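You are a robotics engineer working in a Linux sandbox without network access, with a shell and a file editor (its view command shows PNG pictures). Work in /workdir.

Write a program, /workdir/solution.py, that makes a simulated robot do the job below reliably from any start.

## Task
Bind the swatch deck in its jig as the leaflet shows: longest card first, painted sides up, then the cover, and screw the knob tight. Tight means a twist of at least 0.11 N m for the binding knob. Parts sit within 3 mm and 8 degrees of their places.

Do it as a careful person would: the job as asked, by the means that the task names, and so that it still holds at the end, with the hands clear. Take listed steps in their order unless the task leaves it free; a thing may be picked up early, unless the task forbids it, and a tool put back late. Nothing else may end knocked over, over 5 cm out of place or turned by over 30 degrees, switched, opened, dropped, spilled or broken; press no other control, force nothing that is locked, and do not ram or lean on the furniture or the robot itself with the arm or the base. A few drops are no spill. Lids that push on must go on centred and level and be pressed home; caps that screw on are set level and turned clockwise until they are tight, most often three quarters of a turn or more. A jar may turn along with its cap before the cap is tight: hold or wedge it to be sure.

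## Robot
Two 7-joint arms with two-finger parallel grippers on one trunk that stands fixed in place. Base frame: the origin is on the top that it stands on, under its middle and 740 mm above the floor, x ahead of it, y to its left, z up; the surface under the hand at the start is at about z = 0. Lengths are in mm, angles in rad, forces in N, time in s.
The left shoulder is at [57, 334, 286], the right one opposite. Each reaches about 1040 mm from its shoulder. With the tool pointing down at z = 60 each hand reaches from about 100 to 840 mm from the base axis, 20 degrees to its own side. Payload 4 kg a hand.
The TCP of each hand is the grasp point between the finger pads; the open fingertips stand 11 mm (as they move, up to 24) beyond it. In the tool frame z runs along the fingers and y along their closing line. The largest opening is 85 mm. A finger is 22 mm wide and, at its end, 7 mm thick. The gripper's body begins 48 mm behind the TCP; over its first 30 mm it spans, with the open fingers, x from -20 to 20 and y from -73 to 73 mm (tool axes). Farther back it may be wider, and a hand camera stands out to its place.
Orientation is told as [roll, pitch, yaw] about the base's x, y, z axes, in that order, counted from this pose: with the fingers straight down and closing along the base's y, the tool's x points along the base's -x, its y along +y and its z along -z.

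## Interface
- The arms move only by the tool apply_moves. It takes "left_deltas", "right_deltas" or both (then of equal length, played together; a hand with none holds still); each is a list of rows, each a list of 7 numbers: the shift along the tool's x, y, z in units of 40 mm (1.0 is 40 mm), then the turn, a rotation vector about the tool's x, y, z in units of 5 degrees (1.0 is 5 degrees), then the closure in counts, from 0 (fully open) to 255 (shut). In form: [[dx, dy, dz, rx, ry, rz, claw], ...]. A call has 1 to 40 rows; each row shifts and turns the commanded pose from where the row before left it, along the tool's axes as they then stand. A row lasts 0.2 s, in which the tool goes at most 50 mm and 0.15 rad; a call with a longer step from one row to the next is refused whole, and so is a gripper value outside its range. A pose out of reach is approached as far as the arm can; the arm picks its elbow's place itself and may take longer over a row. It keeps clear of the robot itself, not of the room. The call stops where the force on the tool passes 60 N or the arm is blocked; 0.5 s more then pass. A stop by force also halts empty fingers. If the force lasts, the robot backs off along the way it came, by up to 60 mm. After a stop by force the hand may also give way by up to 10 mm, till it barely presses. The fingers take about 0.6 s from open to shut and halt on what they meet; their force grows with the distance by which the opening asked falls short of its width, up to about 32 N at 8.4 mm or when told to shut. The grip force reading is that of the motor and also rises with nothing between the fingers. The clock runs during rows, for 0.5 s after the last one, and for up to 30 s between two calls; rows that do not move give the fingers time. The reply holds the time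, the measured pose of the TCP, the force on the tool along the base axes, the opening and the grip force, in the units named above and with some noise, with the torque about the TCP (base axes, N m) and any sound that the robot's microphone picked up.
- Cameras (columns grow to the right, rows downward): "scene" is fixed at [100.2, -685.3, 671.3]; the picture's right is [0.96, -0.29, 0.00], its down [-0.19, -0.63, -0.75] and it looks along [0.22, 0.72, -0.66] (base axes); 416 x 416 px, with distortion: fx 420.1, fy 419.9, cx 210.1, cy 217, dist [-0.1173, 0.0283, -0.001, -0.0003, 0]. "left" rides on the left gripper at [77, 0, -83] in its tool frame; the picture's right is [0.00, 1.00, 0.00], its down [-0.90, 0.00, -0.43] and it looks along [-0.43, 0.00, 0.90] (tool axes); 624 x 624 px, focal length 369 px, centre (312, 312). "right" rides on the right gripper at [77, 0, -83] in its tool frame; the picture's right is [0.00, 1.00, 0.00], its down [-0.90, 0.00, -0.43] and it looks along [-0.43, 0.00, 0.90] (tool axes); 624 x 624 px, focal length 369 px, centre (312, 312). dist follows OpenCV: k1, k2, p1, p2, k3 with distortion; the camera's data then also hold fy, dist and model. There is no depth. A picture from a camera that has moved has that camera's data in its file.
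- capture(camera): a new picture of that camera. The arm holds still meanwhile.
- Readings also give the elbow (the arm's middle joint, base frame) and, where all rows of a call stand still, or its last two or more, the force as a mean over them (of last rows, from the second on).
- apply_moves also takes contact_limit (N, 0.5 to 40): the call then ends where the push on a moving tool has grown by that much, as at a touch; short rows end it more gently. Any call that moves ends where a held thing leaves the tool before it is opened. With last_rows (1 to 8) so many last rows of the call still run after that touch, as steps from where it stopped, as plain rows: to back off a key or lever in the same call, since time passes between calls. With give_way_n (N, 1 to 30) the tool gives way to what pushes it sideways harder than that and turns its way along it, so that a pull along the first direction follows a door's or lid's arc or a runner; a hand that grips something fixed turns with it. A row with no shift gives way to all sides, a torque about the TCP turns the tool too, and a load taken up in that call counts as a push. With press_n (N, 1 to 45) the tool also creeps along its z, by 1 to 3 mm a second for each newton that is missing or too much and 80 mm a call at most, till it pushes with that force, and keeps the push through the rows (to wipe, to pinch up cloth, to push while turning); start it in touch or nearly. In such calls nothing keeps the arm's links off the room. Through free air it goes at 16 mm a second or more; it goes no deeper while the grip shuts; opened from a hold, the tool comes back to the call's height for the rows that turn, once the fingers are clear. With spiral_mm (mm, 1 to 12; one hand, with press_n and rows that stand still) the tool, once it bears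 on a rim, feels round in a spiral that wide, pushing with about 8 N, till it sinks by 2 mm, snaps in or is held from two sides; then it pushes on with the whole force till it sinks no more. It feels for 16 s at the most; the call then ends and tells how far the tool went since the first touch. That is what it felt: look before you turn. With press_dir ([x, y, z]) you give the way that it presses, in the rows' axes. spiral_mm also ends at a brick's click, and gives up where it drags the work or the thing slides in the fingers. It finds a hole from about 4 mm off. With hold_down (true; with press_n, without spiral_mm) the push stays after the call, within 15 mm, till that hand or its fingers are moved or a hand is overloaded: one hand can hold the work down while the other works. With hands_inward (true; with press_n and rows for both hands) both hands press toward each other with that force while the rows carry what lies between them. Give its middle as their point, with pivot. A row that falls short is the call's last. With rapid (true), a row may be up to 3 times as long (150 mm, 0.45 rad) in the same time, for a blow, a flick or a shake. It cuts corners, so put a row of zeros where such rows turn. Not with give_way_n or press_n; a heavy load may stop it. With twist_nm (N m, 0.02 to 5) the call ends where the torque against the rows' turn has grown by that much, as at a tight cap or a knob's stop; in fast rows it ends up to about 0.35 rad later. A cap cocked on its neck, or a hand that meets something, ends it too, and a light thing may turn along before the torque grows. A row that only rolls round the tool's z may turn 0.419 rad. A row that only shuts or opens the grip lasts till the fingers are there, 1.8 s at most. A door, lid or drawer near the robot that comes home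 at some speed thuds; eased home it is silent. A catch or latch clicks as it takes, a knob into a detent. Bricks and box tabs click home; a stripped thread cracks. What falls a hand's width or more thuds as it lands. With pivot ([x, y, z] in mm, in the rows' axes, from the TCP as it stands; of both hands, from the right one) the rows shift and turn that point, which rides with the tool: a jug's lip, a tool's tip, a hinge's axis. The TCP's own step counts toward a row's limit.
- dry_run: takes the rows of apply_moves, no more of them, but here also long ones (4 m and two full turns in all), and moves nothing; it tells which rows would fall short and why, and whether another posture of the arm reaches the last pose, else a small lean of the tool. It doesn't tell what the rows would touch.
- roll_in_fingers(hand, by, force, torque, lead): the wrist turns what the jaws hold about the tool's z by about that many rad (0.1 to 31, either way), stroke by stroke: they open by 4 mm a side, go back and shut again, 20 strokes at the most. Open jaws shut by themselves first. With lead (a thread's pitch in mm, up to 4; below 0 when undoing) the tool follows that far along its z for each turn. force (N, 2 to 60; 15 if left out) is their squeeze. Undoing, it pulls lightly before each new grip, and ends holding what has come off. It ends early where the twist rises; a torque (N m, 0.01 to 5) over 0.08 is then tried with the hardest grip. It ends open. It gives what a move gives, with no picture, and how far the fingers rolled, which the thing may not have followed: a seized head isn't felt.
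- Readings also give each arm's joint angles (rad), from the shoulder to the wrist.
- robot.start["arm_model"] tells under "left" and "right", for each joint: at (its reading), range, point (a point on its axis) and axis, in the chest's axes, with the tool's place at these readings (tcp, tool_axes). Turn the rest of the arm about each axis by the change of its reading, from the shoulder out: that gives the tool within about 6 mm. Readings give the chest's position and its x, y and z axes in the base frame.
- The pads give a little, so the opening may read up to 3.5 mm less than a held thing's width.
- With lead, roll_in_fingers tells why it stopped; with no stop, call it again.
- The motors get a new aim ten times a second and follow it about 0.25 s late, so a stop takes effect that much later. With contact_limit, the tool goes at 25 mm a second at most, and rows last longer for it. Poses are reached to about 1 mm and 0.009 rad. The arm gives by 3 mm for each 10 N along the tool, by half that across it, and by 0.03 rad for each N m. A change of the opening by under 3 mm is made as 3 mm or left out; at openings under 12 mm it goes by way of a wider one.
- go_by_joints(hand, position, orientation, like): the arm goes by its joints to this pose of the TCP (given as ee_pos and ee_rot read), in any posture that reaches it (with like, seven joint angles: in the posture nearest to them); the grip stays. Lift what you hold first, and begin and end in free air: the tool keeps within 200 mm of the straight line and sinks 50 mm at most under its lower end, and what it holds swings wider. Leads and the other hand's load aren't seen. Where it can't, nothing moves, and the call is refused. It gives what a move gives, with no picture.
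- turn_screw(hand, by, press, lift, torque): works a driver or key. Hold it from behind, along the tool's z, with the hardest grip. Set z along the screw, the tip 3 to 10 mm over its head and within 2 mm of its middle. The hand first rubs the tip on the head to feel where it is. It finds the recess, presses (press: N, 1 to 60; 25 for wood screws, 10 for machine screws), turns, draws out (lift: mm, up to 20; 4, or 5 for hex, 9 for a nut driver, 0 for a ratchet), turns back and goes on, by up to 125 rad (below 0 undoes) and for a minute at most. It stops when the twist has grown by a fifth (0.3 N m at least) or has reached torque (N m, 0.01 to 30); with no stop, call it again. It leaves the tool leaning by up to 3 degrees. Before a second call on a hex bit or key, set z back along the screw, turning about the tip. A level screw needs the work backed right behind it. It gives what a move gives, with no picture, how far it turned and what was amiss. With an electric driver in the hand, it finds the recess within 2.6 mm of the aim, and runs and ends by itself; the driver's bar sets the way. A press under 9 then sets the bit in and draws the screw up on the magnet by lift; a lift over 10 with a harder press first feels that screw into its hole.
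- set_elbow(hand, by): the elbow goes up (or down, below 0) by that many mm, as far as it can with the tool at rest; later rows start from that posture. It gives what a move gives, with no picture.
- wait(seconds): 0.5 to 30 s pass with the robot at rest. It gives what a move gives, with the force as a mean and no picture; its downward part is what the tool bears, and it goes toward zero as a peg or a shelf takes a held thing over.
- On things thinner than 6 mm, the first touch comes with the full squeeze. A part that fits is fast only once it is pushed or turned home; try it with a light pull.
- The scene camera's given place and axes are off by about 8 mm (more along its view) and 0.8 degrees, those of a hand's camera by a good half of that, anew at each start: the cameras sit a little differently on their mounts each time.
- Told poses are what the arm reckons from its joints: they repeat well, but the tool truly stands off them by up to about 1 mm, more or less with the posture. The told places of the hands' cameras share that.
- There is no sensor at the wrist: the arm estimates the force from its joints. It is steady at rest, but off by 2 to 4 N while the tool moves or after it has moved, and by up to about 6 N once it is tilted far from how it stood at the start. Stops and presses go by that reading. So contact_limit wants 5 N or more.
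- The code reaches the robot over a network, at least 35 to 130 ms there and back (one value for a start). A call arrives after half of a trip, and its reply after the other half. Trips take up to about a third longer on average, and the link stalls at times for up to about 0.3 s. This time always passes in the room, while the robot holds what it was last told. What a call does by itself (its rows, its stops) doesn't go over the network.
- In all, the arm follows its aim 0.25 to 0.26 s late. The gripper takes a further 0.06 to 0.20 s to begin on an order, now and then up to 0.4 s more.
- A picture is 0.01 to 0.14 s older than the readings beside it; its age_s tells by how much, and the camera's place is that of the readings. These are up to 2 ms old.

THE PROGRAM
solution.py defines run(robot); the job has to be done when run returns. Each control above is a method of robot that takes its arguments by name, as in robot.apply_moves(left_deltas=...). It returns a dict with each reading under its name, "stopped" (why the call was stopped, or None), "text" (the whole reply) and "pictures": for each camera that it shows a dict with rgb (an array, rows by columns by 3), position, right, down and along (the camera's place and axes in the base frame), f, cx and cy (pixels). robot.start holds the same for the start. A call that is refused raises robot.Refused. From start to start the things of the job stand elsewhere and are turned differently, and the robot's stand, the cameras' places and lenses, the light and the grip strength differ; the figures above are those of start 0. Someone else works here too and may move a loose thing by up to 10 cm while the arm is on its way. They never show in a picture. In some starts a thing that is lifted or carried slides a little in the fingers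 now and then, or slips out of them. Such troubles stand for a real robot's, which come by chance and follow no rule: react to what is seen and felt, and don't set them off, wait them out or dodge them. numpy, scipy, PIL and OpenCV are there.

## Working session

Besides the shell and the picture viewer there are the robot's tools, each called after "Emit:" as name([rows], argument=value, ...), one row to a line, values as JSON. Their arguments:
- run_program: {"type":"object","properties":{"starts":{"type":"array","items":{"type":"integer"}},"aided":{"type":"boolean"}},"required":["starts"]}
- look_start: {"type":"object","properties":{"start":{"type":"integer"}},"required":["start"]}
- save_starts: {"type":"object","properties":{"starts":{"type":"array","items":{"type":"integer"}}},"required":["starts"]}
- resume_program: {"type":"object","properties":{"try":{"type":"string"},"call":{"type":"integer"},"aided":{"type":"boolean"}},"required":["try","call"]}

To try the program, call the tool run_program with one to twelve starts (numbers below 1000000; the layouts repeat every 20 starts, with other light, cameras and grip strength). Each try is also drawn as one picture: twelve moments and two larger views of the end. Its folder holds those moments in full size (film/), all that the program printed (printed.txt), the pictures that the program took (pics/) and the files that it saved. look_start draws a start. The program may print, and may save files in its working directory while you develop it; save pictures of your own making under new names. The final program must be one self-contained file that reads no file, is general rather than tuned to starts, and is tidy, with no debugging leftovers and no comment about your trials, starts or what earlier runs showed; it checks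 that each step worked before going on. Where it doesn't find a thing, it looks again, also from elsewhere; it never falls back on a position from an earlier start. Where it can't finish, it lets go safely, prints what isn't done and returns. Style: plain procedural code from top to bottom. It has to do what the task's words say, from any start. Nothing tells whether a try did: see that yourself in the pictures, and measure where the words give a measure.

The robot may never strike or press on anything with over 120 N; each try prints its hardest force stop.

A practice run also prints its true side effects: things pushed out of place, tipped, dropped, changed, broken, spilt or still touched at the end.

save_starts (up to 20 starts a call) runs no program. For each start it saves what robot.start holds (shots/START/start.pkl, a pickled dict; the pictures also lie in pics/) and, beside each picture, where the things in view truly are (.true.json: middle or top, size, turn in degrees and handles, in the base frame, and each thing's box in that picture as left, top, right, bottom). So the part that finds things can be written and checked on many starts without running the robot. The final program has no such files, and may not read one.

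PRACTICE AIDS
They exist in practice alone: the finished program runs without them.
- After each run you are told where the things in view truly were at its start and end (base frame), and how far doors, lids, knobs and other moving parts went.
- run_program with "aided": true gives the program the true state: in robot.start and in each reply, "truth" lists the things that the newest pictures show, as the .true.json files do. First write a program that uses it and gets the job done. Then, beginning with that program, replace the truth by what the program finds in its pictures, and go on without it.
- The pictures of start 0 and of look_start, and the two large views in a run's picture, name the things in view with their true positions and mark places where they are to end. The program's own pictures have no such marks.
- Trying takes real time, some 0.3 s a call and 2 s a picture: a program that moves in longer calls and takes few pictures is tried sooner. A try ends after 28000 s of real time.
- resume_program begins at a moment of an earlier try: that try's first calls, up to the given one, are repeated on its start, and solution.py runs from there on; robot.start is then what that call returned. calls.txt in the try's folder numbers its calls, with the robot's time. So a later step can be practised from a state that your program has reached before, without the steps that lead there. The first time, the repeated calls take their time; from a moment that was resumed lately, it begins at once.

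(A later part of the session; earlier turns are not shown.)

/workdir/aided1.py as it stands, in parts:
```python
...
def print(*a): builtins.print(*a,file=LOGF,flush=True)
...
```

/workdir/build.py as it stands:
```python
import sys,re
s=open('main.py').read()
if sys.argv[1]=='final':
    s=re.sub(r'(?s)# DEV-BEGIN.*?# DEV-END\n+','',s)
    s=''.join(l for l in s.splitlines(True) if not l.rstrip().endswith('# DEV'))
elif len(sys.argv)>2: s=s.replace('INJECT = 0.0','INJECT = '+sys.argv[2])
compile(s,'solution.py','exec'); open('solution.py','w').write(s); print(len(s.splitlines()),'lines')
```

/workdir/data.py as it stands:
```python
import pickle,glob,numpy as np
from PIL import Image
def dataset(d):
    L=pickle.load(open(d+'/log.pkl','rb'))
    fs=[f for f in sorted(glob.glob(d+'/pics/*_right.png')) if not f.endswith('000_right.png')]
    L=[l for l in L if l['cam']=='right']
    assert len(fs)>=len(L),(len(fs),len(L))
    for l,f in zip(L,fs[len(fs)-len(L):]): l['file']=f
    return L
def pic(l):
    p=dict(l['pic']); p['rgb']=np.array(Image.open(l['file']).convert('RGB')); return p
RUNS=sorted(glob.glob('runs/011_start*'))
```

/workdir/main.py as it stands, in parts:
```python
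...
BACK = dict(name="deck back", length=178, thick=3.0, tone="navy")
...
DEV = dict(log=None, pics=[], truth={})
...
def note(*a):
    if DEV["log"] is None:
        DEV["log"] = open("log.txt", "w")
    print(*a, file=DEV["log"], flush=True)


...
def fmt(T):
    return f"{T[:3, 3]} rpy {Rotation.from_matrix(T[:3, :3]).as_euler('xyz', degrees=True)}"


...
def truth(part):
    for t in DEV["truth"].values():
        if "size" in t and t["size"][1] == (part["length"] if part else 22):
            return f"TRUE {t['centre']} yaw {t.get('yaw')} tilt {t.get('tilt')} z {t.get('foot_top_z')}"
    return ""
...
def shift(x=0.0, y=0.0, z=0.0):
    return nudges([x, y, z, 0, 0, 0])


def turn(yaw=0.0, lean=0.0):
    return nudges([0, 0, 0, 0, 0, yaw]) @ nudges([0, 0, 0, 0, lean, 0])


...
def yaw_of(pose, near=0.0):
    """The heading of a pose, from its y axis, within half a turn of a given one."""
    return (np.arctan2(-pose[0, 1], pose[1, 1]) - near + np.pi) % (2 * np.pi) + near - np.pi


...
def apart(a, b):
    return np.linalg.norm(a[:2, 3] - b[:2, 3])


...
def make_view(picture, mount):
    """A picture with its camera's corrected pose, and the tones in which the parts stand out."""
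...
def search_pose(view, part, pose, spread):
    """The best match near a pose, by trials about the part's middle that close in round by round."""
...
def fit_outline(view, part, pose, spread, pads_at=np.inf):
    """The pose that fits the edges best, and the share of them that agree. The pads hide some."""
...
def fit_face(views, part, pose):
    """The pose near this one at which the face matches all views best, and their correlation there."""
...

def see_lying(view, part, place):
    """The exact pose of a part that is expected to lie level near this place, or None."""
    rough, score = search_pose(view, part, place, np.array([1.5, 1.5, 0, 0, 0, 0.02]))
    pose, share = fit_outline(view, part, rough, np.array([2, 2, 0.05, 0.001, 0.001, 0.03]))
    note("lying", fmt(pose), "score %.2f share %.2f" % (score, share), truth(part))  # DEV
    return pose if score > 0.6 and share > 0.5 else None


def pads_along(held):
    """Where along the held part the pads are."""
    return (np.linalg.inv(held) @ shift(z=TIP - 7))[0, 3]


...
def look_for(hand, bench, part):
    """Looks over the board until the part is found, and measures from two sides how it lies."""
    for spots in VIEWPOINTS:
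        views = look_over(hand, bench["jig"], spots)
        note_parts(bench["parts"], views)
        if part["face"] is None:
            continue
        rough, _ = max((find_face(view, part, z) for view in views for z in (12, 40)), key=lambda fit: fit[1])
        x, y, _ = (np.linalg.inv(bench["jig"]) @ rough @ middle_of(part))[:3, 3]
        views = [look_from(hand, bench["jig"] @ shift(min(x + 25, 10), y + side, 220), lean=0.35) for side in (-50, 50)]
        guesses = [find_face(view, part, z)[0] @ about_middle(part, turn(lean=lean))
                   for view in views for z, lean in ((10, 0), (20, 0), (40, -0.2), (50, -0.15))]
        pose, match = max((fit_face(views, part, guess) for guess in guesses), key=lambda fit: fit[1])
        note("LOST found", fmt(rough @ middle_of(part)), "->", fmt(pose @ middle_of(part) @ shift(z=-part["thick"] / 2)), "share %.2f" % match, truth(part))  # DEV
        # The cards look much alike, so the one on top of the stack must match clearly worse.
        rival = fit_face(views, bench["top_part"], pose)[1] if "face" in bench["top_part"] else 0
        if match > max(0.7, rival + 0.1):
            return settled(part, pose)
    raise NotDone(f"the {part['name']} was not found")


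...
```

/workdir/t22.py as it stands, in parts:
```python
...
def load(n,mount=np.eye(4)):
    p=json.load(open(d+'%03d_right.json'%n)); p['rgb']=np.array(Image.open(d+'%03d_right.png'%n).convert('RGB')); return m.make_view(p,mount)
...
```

```bash
cd /workdir && cat t21.py; echo ----; cat t20.py | head -50; echo ----; cat mklost.py; grep -l "LOST" runs/*/log.txt | wc -l
```

```text
import pickle,numpy as np,main as M
from data import pic
from PIL import Image
D=pickle.load(open('lost2.pkl','rb'))
sel=[d for d in D if d['run'][5:] in('061_start90','062_start91')][:6:2]+[d for d in D if d['ok'] is not None and not d['ok'] and d['share']>0.68]
im=np.zeros((len(sel)*175,17*40,3),np.uint8)
for k,d in enumerate(sel):
    parts=d['bench']['parts']; part=[p for p in parts if p['name']==d['tag']][0]
    fs=[p['face'] for p in parts]+[M.face_at(M.make_view(pic(l),d['mount']),part,d['pose']) for l in d['pics']]
    for i,f in enumerate(fs): im[k*175+170-len(f):k*175+170,(i+(i>13))*40:(i+(i>13))*40+36]=f
    print(d['run'],d['tag'])
Image.fromarray(im).save('m.png')
----
import pickle,numpy as np,main as M
from data import pic
from multiprocessing import Pool
D=pickle.load(open('lost2.pkl','rb'))
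def paint(face):
    c=np.log(np.median(face[6:30,6:-6],axis=(0,1))+30); return c-c.mean()
def job(d):
    if d['share']<0.65: return
    parts=d['bench']['parts']; i=[p['name'] for p in parts].index(d['tag']); part,prev=parts[i],parts[i-1]
    if part['face'] is None or i==0: return
    views=[M.make_view(pic(l),d['mount']) for l in d['pics']]
    c=np.mean([paint(M.face_at(v,part,d['pose'])) for v in views],axis=0)
    return (None if d['ok'] is None else bool(d['ok']),round(float(np.linalg.norm(paint(part['face'])-c)-np.linalg.norm(paint(prev['face'])-c)),2),round(float(M.fit_face(views,prev,d['pose'])[1]-d['share']),2),d['run'][5:],d['tag'][:5],d['share'])
rows=[r for r in Pool(4).map(job,D) if r]
for k in (1,2):
    for r in sorted([r for r in rows if r[0] is not False],key=lambda r:-r[k])[:5]: print(r)
    print()
for r in rows:
    if r[0] is False: print(r)
print(len(rows))
----
"""collect LOST cases: survey views, look_for views, close-ups, truth"""
import re,pickle,glob,numpy as np
from data import dataset
out=[]
for r in sorted(glob.glob('runs/029_*')+glob.glob('runs/030_*')+glob.glob('runs/0[3-9][6-9]_*')+glob.glob('runs/0[4-9]?_*')):
    try: L=dataset(r); lines=open(r+'/log.txt').read().splitlines()
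    except Exception as e: continue
    if not any(l.startswith('mount') for l in lines): continue
    tag='';last=[];prev=None
    mount=L[-1]['mount']
    for l in lines:
        if l.startswith('====='): tag=l[6:].split(' t ')[0]
        elif l.startswith('  pic'): last.append(int(l.split()[1]))
        elif l.startswith('LOST found'):
            wide=[]
            for i in last[-3::-1]:
                if L[i]['pic']['position'][2]>280 and len(wide)<3: wide.append(i)
                else: break
            m=re.search(r'TRUE \[(.*?)\] yaw (\S+) tilt (\S+)',l)
            tr=([float(v) for v in m[1].split(',')],float(m[2]),float(m[3])) if m else None
            out.append(dict(run=r,tag=tag,mount=mount,survey=[L[i] for i in range(3)],wide=[L[i] for i in wide],close=[L[i] for i in last[-2:]],truth=tr))
for o in out:
    for k in ('survey','wide','close'): o[k]=[{a:b for a,b in l.items() if a!='truth'} for l in o[k]]
pickle.dump(out,open('lost.pkl','wb')); print(len(out))
46
```

```bash
cd /workdir && cat > t23.py <<'EOF'
import pickle,numpy as np,main as M
from data import pic
from multiprocessing import Pool
D=pickle.load(open('lost2.pkl','rb'))
def job(d):
    if d['share']<0.62: return
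    parts=d['bench']['parts']; i=[p['name'] for p in parts].index(d['tag']); part=parts[i]
    if part['face'] is None: return
    views=[M.make_view(pic(l),d['mount']) for l in d['pics']]
    riv=lambda j: round(float(M.fit_face(views,parts[j],d['pose'])[1]),2) if 0<=j<len(parts) and parts[j]['face'] is not None else 0
    b=d['bench']
    return (None if d['ok'] is None else bool(d['ok']),d['run'][5:],d['tag'][:5],d['share'],'prev',riv(i-1),'next',riv(i+1),'apart %.1f'%M.apart(d['pose'],b['jig']),'dz %.1f'%(d['pose'][2,3]-b['top']))
rows=[r for r in Pool(4).map(job,D) if r]
print(len(rows), D[0].keys())
for r in rows:
    if r[0] is False or max(r[5],r[7])>r[3]-0.2: print(r)
EOF
time python3 t23.py
```

```text
128 dict_keys(['run', 'tag', 'pose', 'share', 'ok', 'pics', 'mount', 'bench'])
(True, '036_start51', '82 mm', 0.91, 'prev', 0.52, 'next', 0.74, 'apart 46.6', 'dz -29.0')
(True, '036_start51', '82 mm', 0.91, 'prev', 0.53, 'next', 0.74, 'apart 46.6', 'dz -30.1')
(True, '036_start51', '82 mm', 0.91, 'prev', 0.52, 'next', 0.74, 'apart 46.7', 'dz -29.6')
(True, '036_start51', '82 mm', 0.91, 'prev', 0.52, 'next', 0.74, 'apart 46.6', 'dz -29.2')
(True, '036_start51', '82 mm', 0.91, 'prev', 0.53, 'next', 0.74, 'apart 46.5', 'dz -29.1')
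(True, '036_start51', '82 mm', 0.91, 'prev', 0.52, 'next', 0.75, 'apart 46.7', 'dz -29.0')
(True, '036_start51', '82 mm', 0.92, 'prev', 0.53, 'next', 0.75, 'apart 46.7', 'dz -29.9')
(None, '041_start52', '90 mm', 0.94, 'prev', 0.75, 'next', 0.75, 'apart 1.1', 'dz 8.2')
(None, '041_start54', '82 mm', 0.97, 'prev', 0.64, 'next', 0.78, 'apart 311.0', 'dz -27.6')
(True, '052_start51', '82 mm', 0.92, 'prev', 0.53, 'next', 0.75, 'apart 46.7', 'dz -28.9')
(True, '061_start90', '82 mm', 0.97, 'prev', 0.56, 'next', 0.79, 'apart 187.7', 'dz -33.9')
(True, '063_start51', '82 mm', 0.91, 'prev', 0.53, 'next', 0.74, 'apart 46.6', 'dz -28.7')
(True, '063_start51', '82 mm', 0.92, 'prev', 0.55, 'next', 0.74, 'apart 62.2', 'dz -35.0')
(True, '063_start51', '82 mm', 0.91, 'prev', 0.53, 'next', 0.75, 'apart 64.4', 'dz -34.2')
(True, '063_start51', '82 mm', 0.9, 'prev', 0.52, 'next', 0.74, 'apart 66.7', 'dz -35.2')
(True, '063_start51', '82 mm', 0.83, 'prev', 0.44, 'next', 0.71, 'apart 111.3', 'dz -34.5')
(True, '066_start100', '170 m', 0.95, 'prev', 0, 'next', 0.79, 'apart 71.7', 'dz -7.7')
(True, '066_start100', '90 mm', 0.91, 'prev', 0.42, 'next', 0.72, 'apart 164.6', 'dz -25.2')
(False, '066_start100', '82 mm', 0.72, 'prev', 0.92, 'next', 0.68, 'apart 0.5', 'dz 1.2')
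(True, '066_start101', '138 m', 0.91, 'prev', 0.17, 'next', 0.84, 'apart 11.7', 'dz 28.9')
(False, '066_start102', '122 m', 0.71, 'prev', 0.7, 'next', 0.38, 'apart 8.6', 'dz 0.3')
(True, '066_start104', '114 m', 0.93, 'prev', 0.61, 'next', 0.75, 'apart 62.1', 'dz -23.3')
(True, '066_start104', '114 m', 0.88, 'prev', 0.57, 'next', 0.75, 'apart 74.0', 'dz -22.2')
(False, '066_start104', '90 mm', 0.69, 'prev', 0.93, 'next', 0.53, 'apart 1.5', 'dz 0.0')
(True, '066_start105', '130 m', 0.62, 'prev', 0.5, 'next', 0.54, 'apart 115.6', 'dz -22.4')
(False, '066_start106', '162 m', 0.85, 'prev', 0.9, 'next', 0.67, 'apart 8.8', 'dz -0.5')
(True, '066_start107', '82 mm', 0.94, 'prev', 0.59, 'next', 0.79, 'apart 144.0', 'dz -30.3')
(True, '066_start107', '82 mm', 0.94, 'prev', 0.58, 'next', 0.8, 'apart 148.8', 'dz -29.1')
real	2m6.117s
user	4m8.381s
sys	0m1.260s
```

```bash
cd /workdir && python3 - <<'EOF'
s=open('main.py').read()
old=s[s.index('def see_lying'):s.index('def pads_along')]
new='''def see_lying(view, part, place):
    """The exact pose of a part that is expected to lie level near this place, or None. Glare may hide one edge."""
    rough, score = search_pose(view, part, place, np.array([1.5, 1.5, 0, 0, 0, 0.02]))
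    pose, share = fit_outline(view, part, rough, np.array([2, 2, 0.05, 0.001, 0.001, 0.03]))
    note("lying", fmt(pose), "score %.2f share %.2f" % (score, share), truth(part))  # DEV
    return shift(*pose[:2, 3], place[2, 3]) @ turn(yaw_of(pose)) if score > 0.45 and share > 0.5 else None


'''
s=s.replace(old,new)
old='''        # The cards look much alike, so the one on top of the stack must match clearly worse.
        rival = fit_face(views, bench["top_part"], pose)[1] if "face" in bench["top_part"] else 0
        if match > max(0.7, rival + 0.1):
'''
new='''        # The cards look much alike: near the post, the one on top of the stack must match clearly worse.
        near_stack = apart(pose, bench["jig"]) < 30 and bench["top_part"] is not BACK
        rival = fit_face(views, bench["top_part"], pose)[1] if near_stack else 0
        note("rival %.2f" % rival)  # DEV
        if 1 - match < min(0.3, 0.7 * (1 - rival)):
'''
assert old in s
s=s.replace(old,new)
open('main.py','w').write(s)
EOF
python3 build.py dev; cat rep.py; cat st.py
```

```text
1209 lines
import sys,glob,re
for r in sorted(glob.glob('runs/%s_start*'%sys.argv[1])):
    tag='';out=[]
    for l in open(r+'/log.txt'):
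        if l.startswith('====='): tag=l[6:].strip()[:6]
        elif 'left the tool' in l: out.append(tag+':SLIP'+re.search(r'\[.*?\]',l).group(0))
        elif 'blocked' in l: out.append(tag+':BLOCKED')
        elif 'MOVE' in l and l.rstrip().endswith('None'): out.append(tag+':short')
        elif re.match('MISS|PUT|PRESS|NOT|LOST|SHOVE|UNDO|RELAY|RESEAT',l): out.append(tag+':'+l.split()[0])
        elif l.startswith('held'):
            c=[float(x) for x in re.findall(r'-?\d+\.\d*',l.split('change')[1])[:6]]
            if abs(c[2])>1.5 or abs(c[4])>2 or abs(c[0])>2: out.append(tag+':slide(x%.1f z%.1f p%.0f)'%(c[0],c[2],c[4]))
    print(r[5:],open(r+'/printed.txt').read().strip()[-60:],'|',' '.join(out))
import sys,glob,re,numpy as np
f=lambda s:[float(x) for x in re.findall(r'-?\d+\.\d*',s)]
S=[];K=[];P=[];Hs=[];Ly=[]
for r in sorted(sum((glob.glob('runs/%s_start*'%a) for a in sys.argv[1:]),[])):
    tag=''
    for l in open(r+'/log.txt'):
        if l.startswith('====='): tag=l[6:11]
        elif l.startswith('stacked'):
            v=f(l.split('TRUE')[0].replace('float32','').replace('float64','')); S.append((v[1],v[3],tag,r[5:]))
        elif l.startswith('disc'): K.append((f(l.split('share')[1])[:2],f(l)[2],r[5:]))
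        elif l.startswith('post'): P.append((f(l.split(' r ')[1])[:2],r[5:]))
        elif l.startswith('held'): Hs.append((f(l.split('score')[1])[:2],f(l)[0],tag,r[5:]))
        elif l.startswith('lying'): Ly.append((f(l.split('score')[1])[:2],tag,r[5:]))
print('stack lowest best',[(round(max(s[:2]),2),)+s[2:] for s in sorted(S,key=lambda s:max(s[:2]))[:5]])
print('stack least margin',[(round(s[0],2),round(s[1],2))+s[2:] for s in sorted(S,key=lambda s:abs(s[0]-s[1]))[:6]])
print('knob lowest',sorted(K)[:6])
print('post lowest share',sorted(P,key=lambda p:p[0][1])[:4],'r',min(p[0][0] for p in P),max(p[0][0] for p in P))
print('held lowest score',sorted(Hs)[:4]); print('held lowest share',sorted(Hs,key=lambda h:h[0][1])[:4])
print('lying lowest',sorted(Ly)[:3],sorted(Ly,key=lambda h:h[0][1])[:3])
```

Emit:
run_program(starts=[126])

```text
start 126: the program ran to its end; ended at 659 s after 443 calls; force stops 0; side effects: none; picture: runs/069_start126/film.png
truly, at the start (base frame, mm): umber swatch card middle [354.0, -23.0, 15.0], turned -90.0 degrees; sienna swatch card middle [254.0, -257.0, 15.0], turned -90.0 degrees; sap swatch card middle [362.0, -389.0, 15.0], turned -90.0 degrees; leaf swatch card middle [366.0, 109.0, 15.0], turned -90.0 degrees; viridian swatch card middle [370.0, -191.0, 15.0], turned -90.0 degrees; cerulean swatch card middle [374.0, -323.0, 15.0], turned -90.0 degrees; ultramarine swatch card middle [234.0, 43.0, 15.0], turned -90.0 degrees; violet swatch card middle [382.0, 43.0, 15.0], turned -90.0 degrees; rose swatch card middle [226.0, -323.0, 15.0], turned -90.0 degrees; alizarin swatch card middle [222.0, -191.0, 15.0], turned -90.0 degrees; burnt orange swatch card middle [218.0, 109.0, 15.0], turned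 -90.0 degrees; gold swatch card middle [214.0, -389.0, 15.0], turned -90.0 degrees; lemon swatch card middle [402.0, -257.0, 15.0], turned -90.0 degrees; deck cover middle [207.0, -23.0, 16.0], turned -90.0 degrees; binding knob middle [421.0, -136.0, 15.0], turned -30.0 degrees; swatch leaflet middle [570.0, -130.0, 133.0], turned -90.0 degrees
truly, at the end (base frame, mm): umber swatch card middle [302.0, -108.0, 23.0], turned -90.0 degrees; sienna swatch card middle [306.0, -108.0, 25.0], turned -90.0 degrees; sap swatch card middle [310.0, -107.0, 27.0], turned -90.0 degrees; leaf swatch card middle [314.0, -108.0, 29.0], turned -90.0 degrees; viridian swatch card middle [318.0, -107.0, 31.0], turned -90.0 degrees; cerulean swatch card middle [322.0, -107.0, 33.0], turned -90.0 degrees; ultramarine swatch card middle [326.0, -107.0, 35.0], turned -90.0 degrees; violet swatch card middle [330.0, -107.0, 37.0], turned -90.0 degrees; rose swatch card middle [334.0, -107.0, 39.0], turned -90.0 degrees; alizarin swatch card middle [338.0, -108.0, 41.0], turned -90.0 degrees; burnt orange swatch card middle [342.0, -107.0, 43.0], turned -90.0 degrees; gold swatch card middle [346.0, -107.0, 45.0], turned -90.0 degrees; lemon swatch card middle [350.0, -107.0, 47.0], turned -90.0 degrees; deck cover middle [355.0, -107.0, 49.0], turned -90.0 degrees; binding knob middle [375.0, -107.0, 59.0], turned -164.0 degrees; deck back middle [298.0, -108.0, 37.0], turned -90.0 degrees
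The deck is bound and the knob is tight.
```

```bash
cd /workdir && cp main.py main_v15.py; python3 rep.py 069; python3 st.py 069; grep -nE "=====|lying|LOST|rival|stacked|NOT" runs/069_start126/log.txt | cut -c1-170; ls shots | wc -l; ls shots/0 shots/0/pics; python3 -c "
import pickle
d=pickle.load(open('shots/0/start.pkl','rb')); print(d.keys())"
```

```text
069_start126 The deck is bound and the knob is tight. | 162 mm:slide(x-0.1 z1.9 p-1) 130 mm:slide(x0.1 z-3.3 p0) 122 mm:slide(x0.3 z-0.8 p-2) 122 mm:slide(x0.0 z2.3 p-1) 122 mm:SLIP[ 325.07 -107.59   55.81] 106 mm:slide(x-0.0 z-2.4 p0) 98 mm :LOST
stack lowest best [(0.75, '170 m', '069_start126'), (0.77, '106 m', '069_start126'), (0.78, '98 mm', '069_start126'), (0.82, '90 mm', '069_start126'), (0.84, '114 m', '069_start126')]
stack least margin [(0.89, 0.56, 'cover', '069_start126'), (0.75, 0.34, '170 m', '069_start126'), (0.77, 0.34, '106 m', '069_start126'), (0.78, 0.33, '98 mm', '069_start126'), (0.82, 0.34, '90 mm', '069_start126'), (0.86, 0.37, '146 m', '069_start126')]
knob lowest [([0.65, 0.001], 86.37, '069_start126'), ([0.67, 0.001], 24.79, '069_start126'), ([0.69, 0.002], 69.5, '069_start126'), ([0.72, 0.002], 23.61, '069_start126'), ([0.75, 0.001], 24.78, '069_start126'), ([0.75, 0.002], 25.0, '069_start126')]
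post lowest share [([2.56, 0.83], '069_start126'), ([2.58, 1.0], '069_start126')] r 2.56 2.58
held lowest score [([0.8, 0.75], 0.2, '122 m', '069_start126'), ([0.81, 0.82], 0.2, 'cover', '069_start126'), ([0.82, 0.68], 0.2, '122 m', '069_start126'), ([0.85, 0.74], 0.2, 'cover', '069_start126')]
held lowest share [([0.82, 0.68], 0.2, '122 m', '069_start126'), ([0.85, 0.74], 0.2, 'cover', '069_start126'), ([0.8, 0.75], 0.2, '122 m', '069_start126'), ([0.95, 0.76], 0.2, '138 m', '069_start126')]
lying lowest [([0.66, 0.49], '98 mm', '069_start126'), ([0.7, 0.74], '162 m', '069_start126'), ([0.83, 0.86], '106 m', '069_start126')] [([0.66, 0.49], '98 mm', '069_start126'), ([0.7, 0.74], '162 m', '069_start126'), ([0.93, 0.79], 'cover', '069_start126')]
13:===== 170 mm card t 38.7
16:lying [426.66 -23.58  15.78] rpy [-0.01  0.52 -0.02] score 0.99 share 0.95 
29:stacked 21.0 0.75 49.4 0.34 
30:===== 162 mm card t 65.5
33:lying [ 322.78 -257.54   16.01] rpy [-0.    1.1   0.01] score 0.70 share 0.74 
42:stacked 23.0 0.86 49.4 0.35 
43:===== 154 mm card t 87.2
46:lying [ 426.49 -389.32   15.96] rpy [ 0.    0.54 -0.01] score 0.99 share 0.95 
58:stacked 25.0 0.86 49.4 0.35 
59:===== 146 mm card t 113.0
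62:lying [426.22 108.42  15.87] rpy [-0.    1.27 -0.  ] score 1.00 share 0.95 
75:stacked 27.0 0.86 49.4 0.37 
76:===== 138 mm card t 139.1
79:lying [ 426.37 -191.56   16.28] rpy [-0.    0.69 -0.02] score 0.95 share 0.93 
88:stacked 29.0 0.90 49.4 0.39 
89:===== 130 mm card t 160.7
92:lying [ 426.32 -323.42   16.06] rpy [0.01 0.65 0.01] score 0.92 share 0.93 
101:stacked 31.0 0.91 49.4 0.37 
102:===== 122 mm card t 183.3
105:lying [281.96  42.29  16.66] rpy [ 0.01  1.01 -0.06] score 0.98 share 0.94 
118:stacked 33.0 0.88 49.4 0.36 
119:===== 114 mm card t 208.2
122:lying [425.8   42.44  16.53] rpy [-0.01  1.02 -0.01] score 1.00 share 0.95 
132:stacked 35.0 0.84 49.4 0.35 
133:===== 106 mm card t 230.4
136:lying [ 266.26 -323.63   17.27] rpy [ 0.01  2.17 -0.06] score 0.83 share 0.86 
147:stacked 37.0 0.77 49.4 0.34 
148:===== 98 mm card t 256.3
151:lying [ 258.04 -191.46   16.03] rpy [ 0.    0.03 -0.02] score 0.66 share 0.49 
156:LOST found [ 217.73 -191.58   12.  ] rpy [0. 0. 0.] -> [ 220.91 -191.53   14.25] rpy [-0.27  0.53  0.13] share 0.98 
157:rival 0.00
167:stacked 39.0 0.78 49.4 0.33 
168:===== 90 mm card t 314.5
171:lying [249.74 108.07  16.88] rpy [ 0.    0.8  -0.07] score 1.00 share 0.95 
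182:stacked 41.0 0.82 49.4 0.34 
183:===== 82 mm card t 337.2
186:lying [ 241.44 -389.55   18.6 ] rpy [ 0.01  1.79 -0.01] score 0.87 share 0.90 
195:stacked 43.0 0.85 49.4 0.34 
196:===== 74 mm card t 358.9
199:lying [ 425.81 -257.36   16.65] rpy [-0.    0.01 -0.03] score 0.98 share 0.99 
212:stacked 45.0 0.92 49.4 0.33 
213:===== cover t 382.2
216:lying [226.79 -23.46  16.08] rpy [-0.    0.   -0.08] score 0.93 share 0.79 
225:stacked 47.0 0.89 49.4 0.56 
226:===== square
230:===== knob t 412.6
20
shots/0:
pics
start.pkl

shots/0/pics:
000_left.json
000_left.png
000_left.true.json
000_right.json
000_right.png
000_right.true.json
000_scene.json
000_scene.png
000_scene.true.json
dict_keys(['stopped', 'text', 'time', 'left_ee_pos', 'left_ee_rot', 'left_wrist_force', 'left_torque', 'left_gripper_width', 'left_grasp_force', 'left_joint angles', 'left_elbow', 'right_ee_pos', 'right_ee_rot', 'right_wrist_force', 'right_torque', 'right_gripper_width', 'right_grasp_force', 'right_joint angles', 'right_elbow', 'chest position', 'chest axes', 'pictures', 'arm_model'])
```

```bash
cd /workdir && cat > light.py <<'EOF'
import glob,numpy as np,cv2,re
from PIL import Image
rows={}
for r in sorted(glob.glob('runs/*_start*')):
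    n=int(r.split('start')[1]); fs=sorted(glob.glob(r+'/pics/*_right.png'))
    if n in rows or len(fs)<25 or n<30: continue
    def sat(f):
        a=np.array(Image.open(f).convert('RGB')); return (a.min(axis=2)>=248).mean(), np.percentile(a[:360].min(axis=2),80), a
    s0=sat(fs[0]); sl=sat(r+'/pics/000_left.png'); ss=sat(r+'/pics/000_scene.png')
    w=[sat(f) for f in fs[1:25]]
    g=cv2.cvtColor(w[1][2],cv2.COLOR_RGB2GRAY).astype(np.float32)
    noise=np.median(np.abs(g-cv2.blur(g,(3,3)))[:360]); sharp=np.percentile(np.abs(cv2.Laplacian(cv2.GaussianBlur(g,(0,0),0.6),cv2.CV_32F)),99.5)
    rows[n]=(np.mean([x[0] for x in w]),np.mean([x[1] for x in w]),s0[0],s0[1],sl[0],ss[0],noise,sharp,n,r[5:8])
R=list(rows.values()); print(len(R))
f=lambda r:'sat %.3f p80 %.0f | start sat %.3f p80 %.0f left %.3f scene %.3f | noise %.2f sharp %.0f | %d %s'%r
for k,rev in ((0,True),(1,False),(6,True),(7,False)):
    for r in sorted(R,key=lambda r:r[k],reverse=rev)[:5]: print(f(r))
    print()
A=np.array([r[:8] for r in R],float); print(np.corrcoef(A.T)[:2].round(2))
EOF
python3 light.py
```

```text
Traceback (most recent call last):
  File "/workdir/light.py", line 9, in <module>
    s0=sat(fs[0]); sl=sat(r+'/pics/000_left.png'); ss=sat(r+'/pics/000_scene.png')
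                      ~~~^^^^^^^^^^^^^^^^^^^^^^^^
  File "/workdir/light.py", line 8, in sat
    a=np.array(Image.open(f).convert('RGB')); return (a.min(axis=2)>=248).mean(), np.percentile(a[:360].min(axis=2),80), a
               ~~~~~~~~~~^^^
FileNotFoundError: [Errno 2] No such file or directory: 'runs/049_start73/pics/000_left.png'
```

```bash
cd /workdir && sed -i "s/if n in rows or len(fs)<25 or n<30: continue/if n in rows or len(fs)<25 or n<30 or not glob.glob(r+'\/pics\/000_left.png'): continue/" light.py && python3 light.py
```

```text
100
sat 0.061 p80 219 | start sat 0.031 p80 213 left 0.005 scene 0.001 | noise 1.00 sharp 35 | 41 030
sat 0.059 p80 213 | start sat 0.143 p80 227 left 0.014 scene 0.000 | noise 0.56 sharp 51 | 126 068
sat 0.044 p80 194 | start sat 0.102 p80 216 left 0.015 scene 0.004 | noise 1.00 sharp 61 | 56 041
sat 0.042 p80 193 | start sat 0.038 p80 219 left 0.026 scene 0.000 | noise 0.78 sharp 98 | 65 047
sat 0.042 p80 186 | start sat 0.021 p80 198 left 0.017 scene 0.000 | noise 0.89 sharp 62 | 59 041

sat 0.000 p80 130 | start sat 0.000 p80 132 left 0.010 scene 0.042 | noise 1.44 sharp 72 | 100 066
sat 0.000 p80 133 | start sat 0.000 p80 143 left 0.014 scene 0.029 | noise 1.33 sharp 99 | 80 056
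sat 0.001 p80 139 | start sat 0.006 p80 151 left 0.014 scene 0.000 | noise 1.00 sharp 57 | 36 030
sat 0.001 p80 140 | start sat 0.000 p80 145 left 0.011 scene 0.004 | noise 1.44 sharp 61 | 116 067
sat 0.004 p80 142 | start sat 0.000 p80 142 left 0.000 scene 0.007 | noise 0.78 sharp 95 | 94 058

sat 0.008 p80 149 | start sat 0.000 p80 150 left 0.010 scene 0.010 | noise 1.56 sharp 44 | 42 030
sat 0.036 p80 177 | start sat 0.017 p80 174 left 0.006 scene 0.016 | noise 1.56 sharp 59 | 66 047
sat 0.005 p80 144 | start sat 0.000 p80 149 left 0.000 scene 0.000 | noise 1.56 sharp 54 | 92 058
sat 0.006 p80 145 | start sat 0.000 p80 146 left 0.017 scene 0.004 | noise 1.56 sharp 57 | 109 067
sat 0.010 p80 154 | start sat 0.003 p80 158 left 0.014 scene 0.063 | noise 1.56 sharp 61 | 131 068

sat 0.033 p80 189 | start sat 0.022 p80 194 left 0.000 scene 0.046 | noise 0.67 sharp 32 | 84 056
sat 0.019 p80 174 | start sat 0.014 p80 183 left 0.000 scene 0.000 | noise 0.78 sharp 33 | 69 047
sat 0.016 p80 159 | start sat 0.017 p80 173 left 0.009 scene 0.024 | noise 0.89 sharp 34 | 101 066
sat 0.006 p80 158 | start sat 0.001 p80 167 left 0.020 scene 0.000 | noise 0.67 sharp 34 | 75 047
sat 0.009 p80 167 | start sat 0.002 p80 174 left 0.020 scene 0.028 | noise 0.67 sharp 35 | 47 030

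[[ 1.    0.87  0.71  0.78  0.13 -0.09 -0.18  0.07]
 [ 0.87  1.    0.67  0.9   0.12 -0.03 -0.24 -0.06]]
```

Emit:
save_starts(starts=[1000,1001,1002,1003,1004,1005,1006,1007,1008,1009,1010,1011,1012,1013,1014,1015,1016,1017,1018,1019])

```text
shots/1000: start.pkl, pics/000_scene.true.json, pics/000_right.true.json, pics/000_left.true.json
shots/1001: start.pkl, pics/000_scene.true.json, pics/000_right.true.json, pics/000_left.true.json
shots/1002: start.pkl, pics/000_scene.true.json, pics/000_right.true.json, pics/000_left.true.json
shots/1003: start.pkl, pics/000_scene.true.json, pics/000_right.true.json, pics/000_left.true.json
shots/1004: start.pkl, pics/000_scene.true.json, pics/000_right.true.json, pics/000_left.true.json
shots/1005: start.pkl, pics/000_scene.true.json, pics/000_right.true.json, pics/000_left.true.json
shots/1006: start.pkl, pics/000_scene.true.json, pics/000_right.true.json, pics/000_left.true.json
shots/1007: start.pkl, pics/000_scene.true.json, pics/000_right.true.json, pics/000_left.true.json
shots/1008: start.pkl, pics/000_scene.true.json, pics/000_right.true.json, pics/000_left.true.json
shots/1009: start.pkl, pics/000_scene.true.json, pics/000_right.true.json, pics/000_left.true.json
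shots/1010: start.pkl, pics/000_scene.true.json, pics/000_right.true.json, pics/000_left.true.json
shots/1011: start.pkl, pics/000_scene.true.json, pics/000_right.true.json, pics/000_left.true.json
shots/1012: start.pkl, pics/000_scene.true.json, pics/000_right.true.json, pics/000_left.true.json
shots/1013: start.pkl, pics/000_scene.true.json, pics/000_right.true.json, pics/000_left.true.json
shots/1014: start.pkl, pics/000_scene.true.json, pics/000_right.true.json, pics/000_left.true.json
shots/1015: start.pkl, pics/000_scene.true.json, pics/000_right.true.json, pics/000_left.true.json
shots/1016: start.pkl, pics/000_scene.true.json, pics/000_right.true.json, pics/000_left.true.json
shots/1017: start.pkl, pics/000_scene.true.json, pics/000_right.true.json, pics/000_left.true.json
shots/1018: start.pkl, pics/000_scene.true.json, pics/000_right.true.json, pics/000_left.true.json
shots/1019: start.pkl, pics/000_scene.true.json, pics/000_right.true.json, pics/000_left.true.json
```

Emit:
save_starts(starts=[1020,1021,1022,1023,1024,1025,1026,1027,1028,1029,1030,1031,1032,1033,1034,1035,1036,1037,1038,1039])

```text
shots/1020: start.pkl, pics/000_scene.true.json, pics/000_right.true.json, pics/000_left.true.json
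shots/1021: start.pkl, pics/000_scene.true.json, pics/000_right.true.json, pics/000_left.true.json
shots/1022: start.pkl, pics/000_scene.true.json, pics/000_right.true.json, pics/000_left.true.json
shots/1023: start.pkl, pics/000_scene.true.json, pics/000_right.true.json, pics/000_left.true.json
shots/1024: start.pkl, pics/000_scene.true.json, pics/000_right.true.json, pics/000_left.true.json
shots/1025: start.pkl, pics/000_scene.true.json, pics/000_right.true.json, pics/000_left.true.json
shots/1026: start.pkl, pics/000_scene.true.json, pics/000_right.true.json, pics/000_left.true.json
shots/1027: start.pkl, pics/000_scene.true.json, pics/000_right.true.json, pics/000_left.true.json
shots/1028: start.pkl, pics/000_scene.true.json, pics/000_right.true.json, pics/000_left.true.json
shots/1029: start.pkl, pics/000_scene.true.json, pics/000_right.true.json, pics/000_left.true.json
shots/1030: start.pkl, pics/000_scene.true.json, pics/000_right.true.json, pics/000_left.true.json
shots/1031: start.pkl, pics/000_scene.true.json, pics/000_right.true.json, pics/000_left.true.json
shots/1032: start.pkl, pics/000_scene.true.json, pics/000_right.true.json, pics/000_left.true.json
shots/1033: start.pkl, pics/000_scene.true.json, pics/000_right.true.json, pics/000_left.true.json
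shots/1034: start.pkl, pics/000_scene.true.json, pics/000_right.true.json, pics/000_left.true.json
shots/1035: start.pkl, pics/000_scene.true.json, pics/000_right.true.json, pics/000_left.true.json
shots/1036: start.pkl, pics/000_scene.true.json, pics/000_right.true.json, pics/000_left.true.json
shots/1037: start.pkl, pics/000_scene.true.json, pics/000_right.true.json, pics/000_left.true.json
shots/1038: start.pkl, pics/000_scene.true.json, pics/000_right.true.json, pics/000_left.true.json
shots/1039: start.pkl, pics/000_scene.true.json, pics/000_right.true.json, pics/000_left.true.json
```

Emit:
save_starts(starts=[1040,1041,1042,1043,1044,1045,1046,1047,1048,1049,1050,1051,1052,1053,1054,1055,1056,1057,1058,1059])

```text
shots/1040: start.pkl, pics/000_scene.true.json, pics/000_right.true.json, pics/000_left.true.json
shots/1041: start.pkl, pics/000_scene.true.json, pics/000_right.true.json, pics/000_left.true.json
shots/1042: start.pkl, pics/000_scene.true.json, pics/000_right.true.json, pics/000_left.true.json
shots/1043: start.pkl, pics/000_scene.true.json, pics/000_right.true.json, pics/000_left.true.json
shots/1044: start.pkl, pics/000_scene.true.json, pics/000_right.true.json, pics/000_left.true.json
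shots/1045: start.pkl, pics/000_scene.true.json, pics/000_right.true.json, pics/000_left.true.json
shots/1046: start.pkl, pics/000_scene.true.json, pics/000_right.true.json, pics/000_left.true.json
shots/1047: start.pkl, pics/000_scene.true.json, pics/000_right.true.json, pics/000_left.true.json
shots/1048: start.pkl, pics/000_scene.true.json, pics/000_right.true.json, pics/000_left.true.json
shots/1049: start.pkl, pics/000_scene.true.json, pics/000_right.true.json, pics/000_left.true.json
shots/1050: start.pkl, pics/000_scene.true.json, pics/000_right.true.json, pics/000_left.true.json
shots/1051: start.pkl, pics/000_scene.true.json, pics/000_right.true.json, pics/000_left.true.json
shots/1052: start.pkl, pics/000_scene.true.json, pics/000_right.true.json, pics/000_left.true.json
shots/1053: start.pkl, pics/000_scene.true.json, pics/000_right.true.json, pics/000_left.true.json
shots/1054: start.pkl, pics/000_scene.true.json, pics/000_right.true.json, pics/000_left.true.json
shots/1055: start.pkl, pics/000_scene.true.json, pics/000_right.true.json, pics/000_left.true.json
shots/1056: start.pkl, pics/000_scene.true.json, pics/000_right.true.json, pics/000_left.true.json
shots/1057: start.pkl, pics/000_scene.true.json, pics/000_right.true.json, pics/000_left.true.json
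shots/1058: start.pkl, pics/000_scene.true.json, pics/000_right.true.json, pics/000_left.true.json
shots/1059: start.pkl, pics/000_scene.true.json, pics/000_right.true.json, pics/000_left.true.json
```

Emit:
save_starts(starts=[1060,1061,1062,1063,1064,1065,1066,1067,1068,1069,1070,1071,1072,1073,1074,1075,1076,1077,1078,1079])

```text
shots/1060: start.pkl, pics/000_scene.true.json, pics/000_right.true.json, pics/000_left.true.json
shots/1061: start.pkl, pics/000_scene.true.json, pics/000_right.true.json, pics/000_left.true.json
shots/1062: start.pkl, pics/000_scene.true.json, pics/000_right.true.json, pics/000_left.true.json
shots/1063: start.pkl, pics/000_scene.true.json, pics/000_right.true.json, pics/000_left.true.json
shots/1064: start.pkl, pics/000_scene.true.json, pics/000_right.true.json, pics/000_left.true.json
shots/1065: start.pkl, pics/000_scene.true.json, pics/000_right.true.json, pics/000_left.true.json
shots/1066: start.pkl, pics/000_scene.true.json, pics/000_right.true.json, pics/000_left.true.json
shots/1067: start.pkl, pics/000_scene.true.json, pics/000_right.true.json, pics/000_left.true.json
shots/1068: start.pkl, pics/000_scene.true.json, pics/000_right.true.json, pics/000_left.true.json
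shots/1069: start.pkl, pics/000_scene.true.json, pics/000_right.true.json, pics/000_left.true.json
shots/1070: start.pkl, pics/000_scene.true.json, pics/000_right.true.json, pics/000_left.true.json
shots/1071: start.pkl, pics/000_scene.true.json, pics/000_right.true.json, pics/000_left.true.json
shots/1072: start.pkl, pics/000_scene.true.json, pics/000_right.true.json, pics/000_left.true.json
shots/1073: start.pkl, pics/000_scene.true.json, pics/000_right.true.json, pics/000_left.true.json
shots/1074: start.pkl, pics/000_scene.true.json, pics/000_right.true.json, pics/000_left.true.json
shots/1075: start.pkl, pics/000_scene.true.json, pics/000_right.true.json, pics/000_left.true.json
shots/1076: start.pkl, pics/000_scene.true.json, pics/000_right.true.json, pics/000_left.true.json
shots/1077: start.pkl, pics/000_scene.true.json, pics/000_right.true.json, pics/000_left.true.json
shots/1078: start.pkl, pics/000_scene.true.json, pics/000_right.true.json, pics/000_left.true.json
shots/1079: start.pkl, pics/000_scene.true.json, pics/000_right.true.json, pics/000_left.true.json
```

Emit:
save_starts(starts=[1080,1081,1082,1083,1084,1085,1086,1087,1088,1089,1090,1091,1092,1093,1094,1095,1096,1097,1098,1099])

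```text
shots/1080: start.pkl, pics/000_scene.true.json, pics/000_right.true.json, pics/000_left.true.json
shots/1081: start.pkl, pics/000_scene.true.json, pics/000_right.true.json, pics/000_left.true.json
shots/1082: start.pkl, pics/000_scene.true.json, pics/000_right.true.json, pics/000_left.true.json
shots/1083: start.pkl, pics/000_scene.true.json, pics/000_right.true.json, pics/000_left.true.json
shots/1084: start.pkl, pics/000_scene.true.json, pics/000_right.true.json, pics/000_left.true.json
shots/1085: start.pkl, pics/000_scene.true.json, pics/000_right.true.json, pics/000_left.true.json
shots/1086: start.pkl, pics/000_scene.true.json, pics/000_right.true.json, pics/000_left.true.json
shots/1087: start.pkl, pics/000_scene.true.json, pics/000_right.true.json, pics/000_left.true.json
shots/1088: start.pkl, pics/000_scene.true.json, pics/000_right.true.json, pics/000_left.true.json
shots/1089: start.pkl, pics/000_scene.true.json, pics/000_right.true.json, pics/000_left.true.json
shots/1090: start.pkl, pics/000_scene.true.json, pics/000_right.true.json, pics/000_left.true.json
shots/1091: start.pkl, pics/000_scene.true.json, pics/000_right.true.json, pics/000_left.true.json
shots/1092: start.pkl, pics/000_scene.true.json, pics/000_right.true.json, pics/000_left.true.json
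shots/1093: start.pkl, pics/000_scene.true.json, pics/000_right.true.json, pics/000_left.true.json
shots/1094: start.pkl, pics/000_scene.true.json, pics/000_right.true.json, pics/000_left.true.json
shots/1095: start.pkl, pics/000_scene.true.json, pics/000_right.true.json, pics/000_left.true.json
shots/1096: start.pkl, pics/000_scene.true.json, pics/000_right.true.json, pics/000_left.true.json
shots/1097: start.pkl, pics/000_scene.true.json, pics/000_right.true.json, pics/000_left.true.json
shots/1098: start.pkl, pics/000_scene.true.json, pics/000_right.true.json, pics/000_left.true.json
shots/1099: start.pkl, pics/000_scene.true.json, pics/000_right.true.json, pics/000_left.true.json
```

Emit:
save_starts(starts=[1100,1101,1102,1103,1104,1105,1106,1107,1108,1109,1110,1111,1112,1113,1114,1115,1116,1117,1118,1119])

```text
shots/1100: start.pkl, pics/000_scene.true.json, pics/000_right.true.json, pics/000_left.true.json
shots/1101: start.pkl, pics/000_scene.true.json, pics/000_right.true.json, pics/000_left.true.json
shots/1102: start.pkl, pics/000_scene.true.json, pics/000_right.true.json, pics/000_left.true.json
shots/1103: start.pkl, pics/000_scene.true.json, pics/000_right.true.json, pics/000_left.true.json
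shots/1104: start.pkl, pics/000_scene.true.json, pics/000_right.true.json, pics/000_left.true.json
shots/1105: start.pkl, pics/000_scene.true.json, pics/000_right.true.json, pics/000_left.true.json
shots/1106: start.pkl, pics/000_scene.true.json, pics/000_right.true.json, pics/000_left.true.json
shots/1107: start.pkl, pics/000_scene.true.json, pics/000_right.true.json, pics/000_left.true.json
shots/1108: start.pkl, pics/000_scene.true.json, pics/000_right.true.json, pics/000_left.true.json
shots/1109: start.pkl, pics/000_scene.true.json, pics/000_right.true.json, pics/000_left.true.json
shots/1110: start.pkl, pics/000_scene.true.json, pics/000_right.true.json, pics/000_left.true.json
shots/1111: start.pkl, pics/000_scene.true.json, pics/000_right.true.json, pics/000_left.true.json
shots/1112: start.pkl, pics/000_scene.true.json, pics/000_right.true.json, pics/000_left.true.json
shots/1113: start.pkl, pics/000_scene.true.json, pics/000_right.true.json, pics/000_left.true.json
shots/1114: start.pkl, pics/000_scene.true.json, pics/000_right.true.json, pics/000_left.true.json
shots/1115: start.pkl, pics/000_scene.true.json, pics/000_right.true.json, pics/000_left.true.json
shots/1116: start.pkl, pics/000_scene.true.json, pics/000_right.true.json, pics/000_left.true.json
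shots/1117: start.pkl, pics/000_scene.true.json, pics/000_right.true.json, pics/000_left.true.json
shots/1118: start.pkl, pics/000_scene.true.json, pics/000_right.true.json, pics/000_left.true.json
shots/1119: start.pkl, pics/000_scene.true.json, pics/000_right.true.json, pics/000_left.true.json
```

Emit:
save_starts(starts=[1120,1121,1122,1123,1124,1125,1126,1127,1128,1129,1130,1131,1132,1133,1134,1135,1136,1137,1138,1139])

```text
shots/1120: start.pkl, pics/000_scene.true.json, pics/000_right.true.json, pics/000_left.true.json
shots/1121: start.pkl, pics/000_scene.true.json, pics/000_right.true.json, pics/000_left.true.json
shots/1122: start.pkl, pics/000_scene.true.json, pics/000_right.true.json, pics/000_left.true.json
shots/1123: start.pkl, pics/000_scene.true.json, pics/000_right.true.json, pics/000_left.true.json
shots/1124: start.pkl, pics/000_scene.true.json, pics/000_right.true.json, pics/000_left.true.json
shots/1125: start.pkl, pics/000_scene.true.json, pics/000_right.true.json, pics/000_left.true.json
shots/1126: start.pkl, pics/000_scene.true.json, pics/000_right.true.json, pics/000_left.true.json
shots/1127: start.pkl, pics/000_scene.true.json, pics/000_right.true.json, pics/000_left.true.json
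shots/1128: start.pkl, pics/000_scene.true.json, pics/000_right.true.json, pics/000_left.true.json
shots/1129: start.pkl, pics/000_scene.true.json, pics/000_right.true.json, pics/000_left.true.json
shots/1130: start.pkl, pics/000_scene.true.json, pics/000_right.true.json, pics/000_left.true.json
shots/1131: start.pkl, pics/000_scene.true.json, pics/000_right.true.json, pics/000_left.true.json
shots/1132: start.pkl, pics/000_scene.true.json, pics/000_right.true.json, pics/000_left.true.json
shots/1133: start.pkl, pics/000_scene.true.json, pics/000_right.true.json, pics/000_left.true.json
shots/1134: start.pkl, pics/000_scene.true.json, pics/000_right.true.json, pics/000_left.true.json
shots/1135: start.pkl, pics/000_scene.true.json, pics/000_right.true.json, pics/000_left.true.json
shots/1136: start.pkl, pics/000_scene.true.json, pics/000_right.true.json, pics/000_left.true.json
shots/1137: start.pkl, pics/000_scene.true.json, pics/000_right.true.json, pics/000_left.true.json
shots/1138: start.pkl, pics/000_scene.true.json, pics/000_right.true.json, pics/000_left.true.json
shots/1139: start.pkl, pics/000_scene.true.json, pics/000_right.true.json, pics/000_left.true.json
```

Emit:
save_starts(starts=[1140,1141,1142,1143,1144,1145,1146,1147,1148,1149,1150,1151,1152,1153,1154,1155,1156,1157,1158,1159])

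```text
shots/1140: start.pkl, pics/000_scene.true.json, pics/000_right.true.json, pics/000_left.true.json
shots/1141: start.pkl, pics/000_scene.true.json, pics/000_right.true.json, pics/000_left.true.json
shots/1142: start.pkl, pics/000_scene.true.json, pics/000_right.true.json, pics/000_left.true.json
shots/1143: start.pkl, pics/000_scene.true.json, pics/000_right.true.json, pics/000_left.true.json
shots/1144: start.pkl, pics/000_scene.true.json, pics/000_right.true.json, pics/000_left.true.json
shots/1145: start.pkl, pics/000_scene.true.json, pics/000_right.true.json, pics/000_left.true.json
shots/1146: start.pkl, pics/000_scene.true.json, pics/000_right.true.json, pics/000_left.true.json
shots/1147: start.pkl, pics/000_scene.true.json, pics/000_right.true.json, pics/000_left.true.json
shots/1148: start.pkl, pics/000_scene.true.json, pics/000_right.true.json, pics/000_left.true.json
shots/1149: start.pkl, pics/000_scene.true.json, pics/000_right.true.json, pics/000_left.true.json
shots/1150: start.pkl, pics/000_scene.true.json, pics/000_right.true.json, pics/000_left.true.json
shots/1151: start.pkl, pics/000_scene.true.json, pics/000_right.true.json, pics/000_left.true.json
shots/1152: start.pkl, pics/000_scene.true.json, pics/000_right.true.json, pics/000_left.true.json
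shots/1153: start.pkl, pics/000_scene.true.json, pics/000_right.true.json, pics/000_left.true.json
shots/1154: start.pkl, pics/000_scene.true.json, pics/000_right.true.json, pics/000_left.true.json
shots/1155: start.pkl, pics/000_scene.true.json, pics/000_right.true.json, pics/000_left.true.json
shots/1156: start.pkl, pics/000_scene.true.json, pics/000_right.true.json, pics/000_left.true.json
shots/1157: start.pkl, pics/000_scene.true.json, pics/000_right.true.json, pics/000_left.true.json
shots/1158: start.pkl, pics/000_scene.true.json, pics/000_right.true.json, pics/000_left.true.json
shots/1159: start.pkl, pics/000_scene.true.json, pics/000_right.true.json, pics/000_left.true.json
```

Emit:
save_starts(starts=[1160,1161,1162,1163,1164,1165,1166,1167,1168,1169,1170,1171,1172,1173,1174,1175,1176,1177,1178,1179])

```text
shots/1160: start.pkl, pics/000_scene.true.json, pics/000_right.true.json, pics/000_left.true.json
shots/1161: start.pkl, pics/000_scene.true.json, pics/000_right.true.json, pics/000_left.true.json
shots/1162: start.pkl, pics/000_scene.true.json, pics/000_right.true.json, pics/000_left.true.json
shots/1163: start.pkl, pics/000_scene.true.json, pics/000_right.true.json, pics/000_left.true.json
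shots/1164: start.pkl, pics/000_scene.true.json, pics/000_right.true.json, pics/000_left.true.json
shots/1165: start.pkl, pics/000_scene.true.json, pics/000_right.true.json, pics/000_left.true.json
shots/1166: start.pkl, pics/000_scene.true.json, pics/000_right.true.json, pics/000_left.true.json
shots/1167: start.pkl, pics/000_scene.true.json, pics/000_right.true.json, pics/000_left.true.json
shots/1168: start.pkl, pics/000_scene.true.json, pics/000_right.true.json, pics/000_left.true.json
shots/1169: start.pkl, pics/000_scene.true.json, pics/000_right.true.json, pics/000_left.true.json
shots/1170: start.pkl, pics/000_scene.true.json, pics/000_right.true.json, pics/000_left.true.json
shots/1171: start.pkl, pics/000_scene.true.json, pics/000_right.true.json, pics/000_left.true.json
shots/1172: start.pkl, pics/000_scene.true.json, pics/000_right.true.json, pics/000_left.true.json
shots/1173: start.pkl, pics/000_scene.true.json, pics/000_right.true.json, pics/000_left.true.json
shots/1174: start.pkl, pics/000_scene.true.json, pics/000_right.true.json, pics/000_left.true.json
shots/1175: start.pkl, pics/000_scene.true.json, pics/000_right.true.json, pics/000_left.true.json
shots/1176: start.pkl, pics/000_scene.true.json, pics/000_right.true.json, pics/000_left.true.json
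shots/1177: start.pkl, pics/000_scene.true.json, pics/000_right.true.json, pics/000_left.true.json
shots/1178: start.pkl, pics/000_scene.true.json, pics/000_right.true.json, pics/000_left.true.json
shots/1179: start.pkl, pics/000_scene.true.json, pics/000_right.true.json, pics/000_left.true.json
```

Emit:
save_starts(starts=[1180,1181,1182,1183,1184,1185,1186,1187,1188,1189,1190,1191,1192,1193,1194,1195,1196,1197,1198,1199])

```text
shots/1180: start.pkl, pics/000_scene.true.json, pics/000_right.true.json, pics/000_left.true.json
shots/1181: start.pkl, pics/000_scene.true.json, pics/000_right.true.json, pics/000_left.true.json
shots/1182: start.pkl, pics/000_scene.true.json, pics/000_right.true.json, pics/000_left.true.json
shots/1183: start.pkl, pics/000_scene.true.json, pics/000_right.true.json, pics/000_left.true.json
shots/1184: start.pkl, pics/000_scene.true.json, pics/000_right.true.json, pics/000_left.true.json
shots/1185: start.pkl, pics/000_scene.true.json, pics/000_right.true.json, pics/000_left.true.json
shots/1186: start.pkl, pics/000_scene.true.json, pics/000_right.true.json, pics/000_left.true.json
shots/1187: start.pkl, pics/000_scene.true.json, pics/000_right.true.json, pics/000_left.true.json
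shots/1188: start.pkl, pics/000_scene.true.json, pics/000_right.true.json, pics/000_left.true.json
shots/1189: start.pkl, pics/000_scene.true.json, pics/000_right.true.json, pics/000_left.true.json
shots/1190: start.pkl, pics/000_scene.true.json, pics/000_right.true.json, pics/000_left.true.json
shots/1191: start.pkl, pics/000_scene.true.json, pics/000_right.true.json, pics/000_left.true.json
shots/1192: start.pkl, pics/000_scene.true.json, pics/000_right.true.json, pics/000_left.true.json
shots/1193: start.pkl, pics/000_scene.true.json, pics/000_right.true.json, pics/000_left.true.json
shots/1194: start.pkl, pics/000_scene.true.json, pics/000_right.true.json, pics/000_left.true.json
shots/1195: start.pkl, pics/000_scene.true.json, pics/000_right.true.json, pics/000_left.true.json
shots/1196: start.pkl, pics/000_scene.true.json, pics/000_right.true.json, pics/000_left.true.json
shots/1197: start.pkl, pics/000_scene.true.json, pics/000_right.true.json, pics/000_left.true.json
shots/1198: start.pkl, pics/000_scene.true.json, pics/000_right.true.json, pics/000_left.true.json
shots/1199: start.pkl, pics/000_scene.true.json, pics/000_right.true.json, pics/000_left.true.json
```

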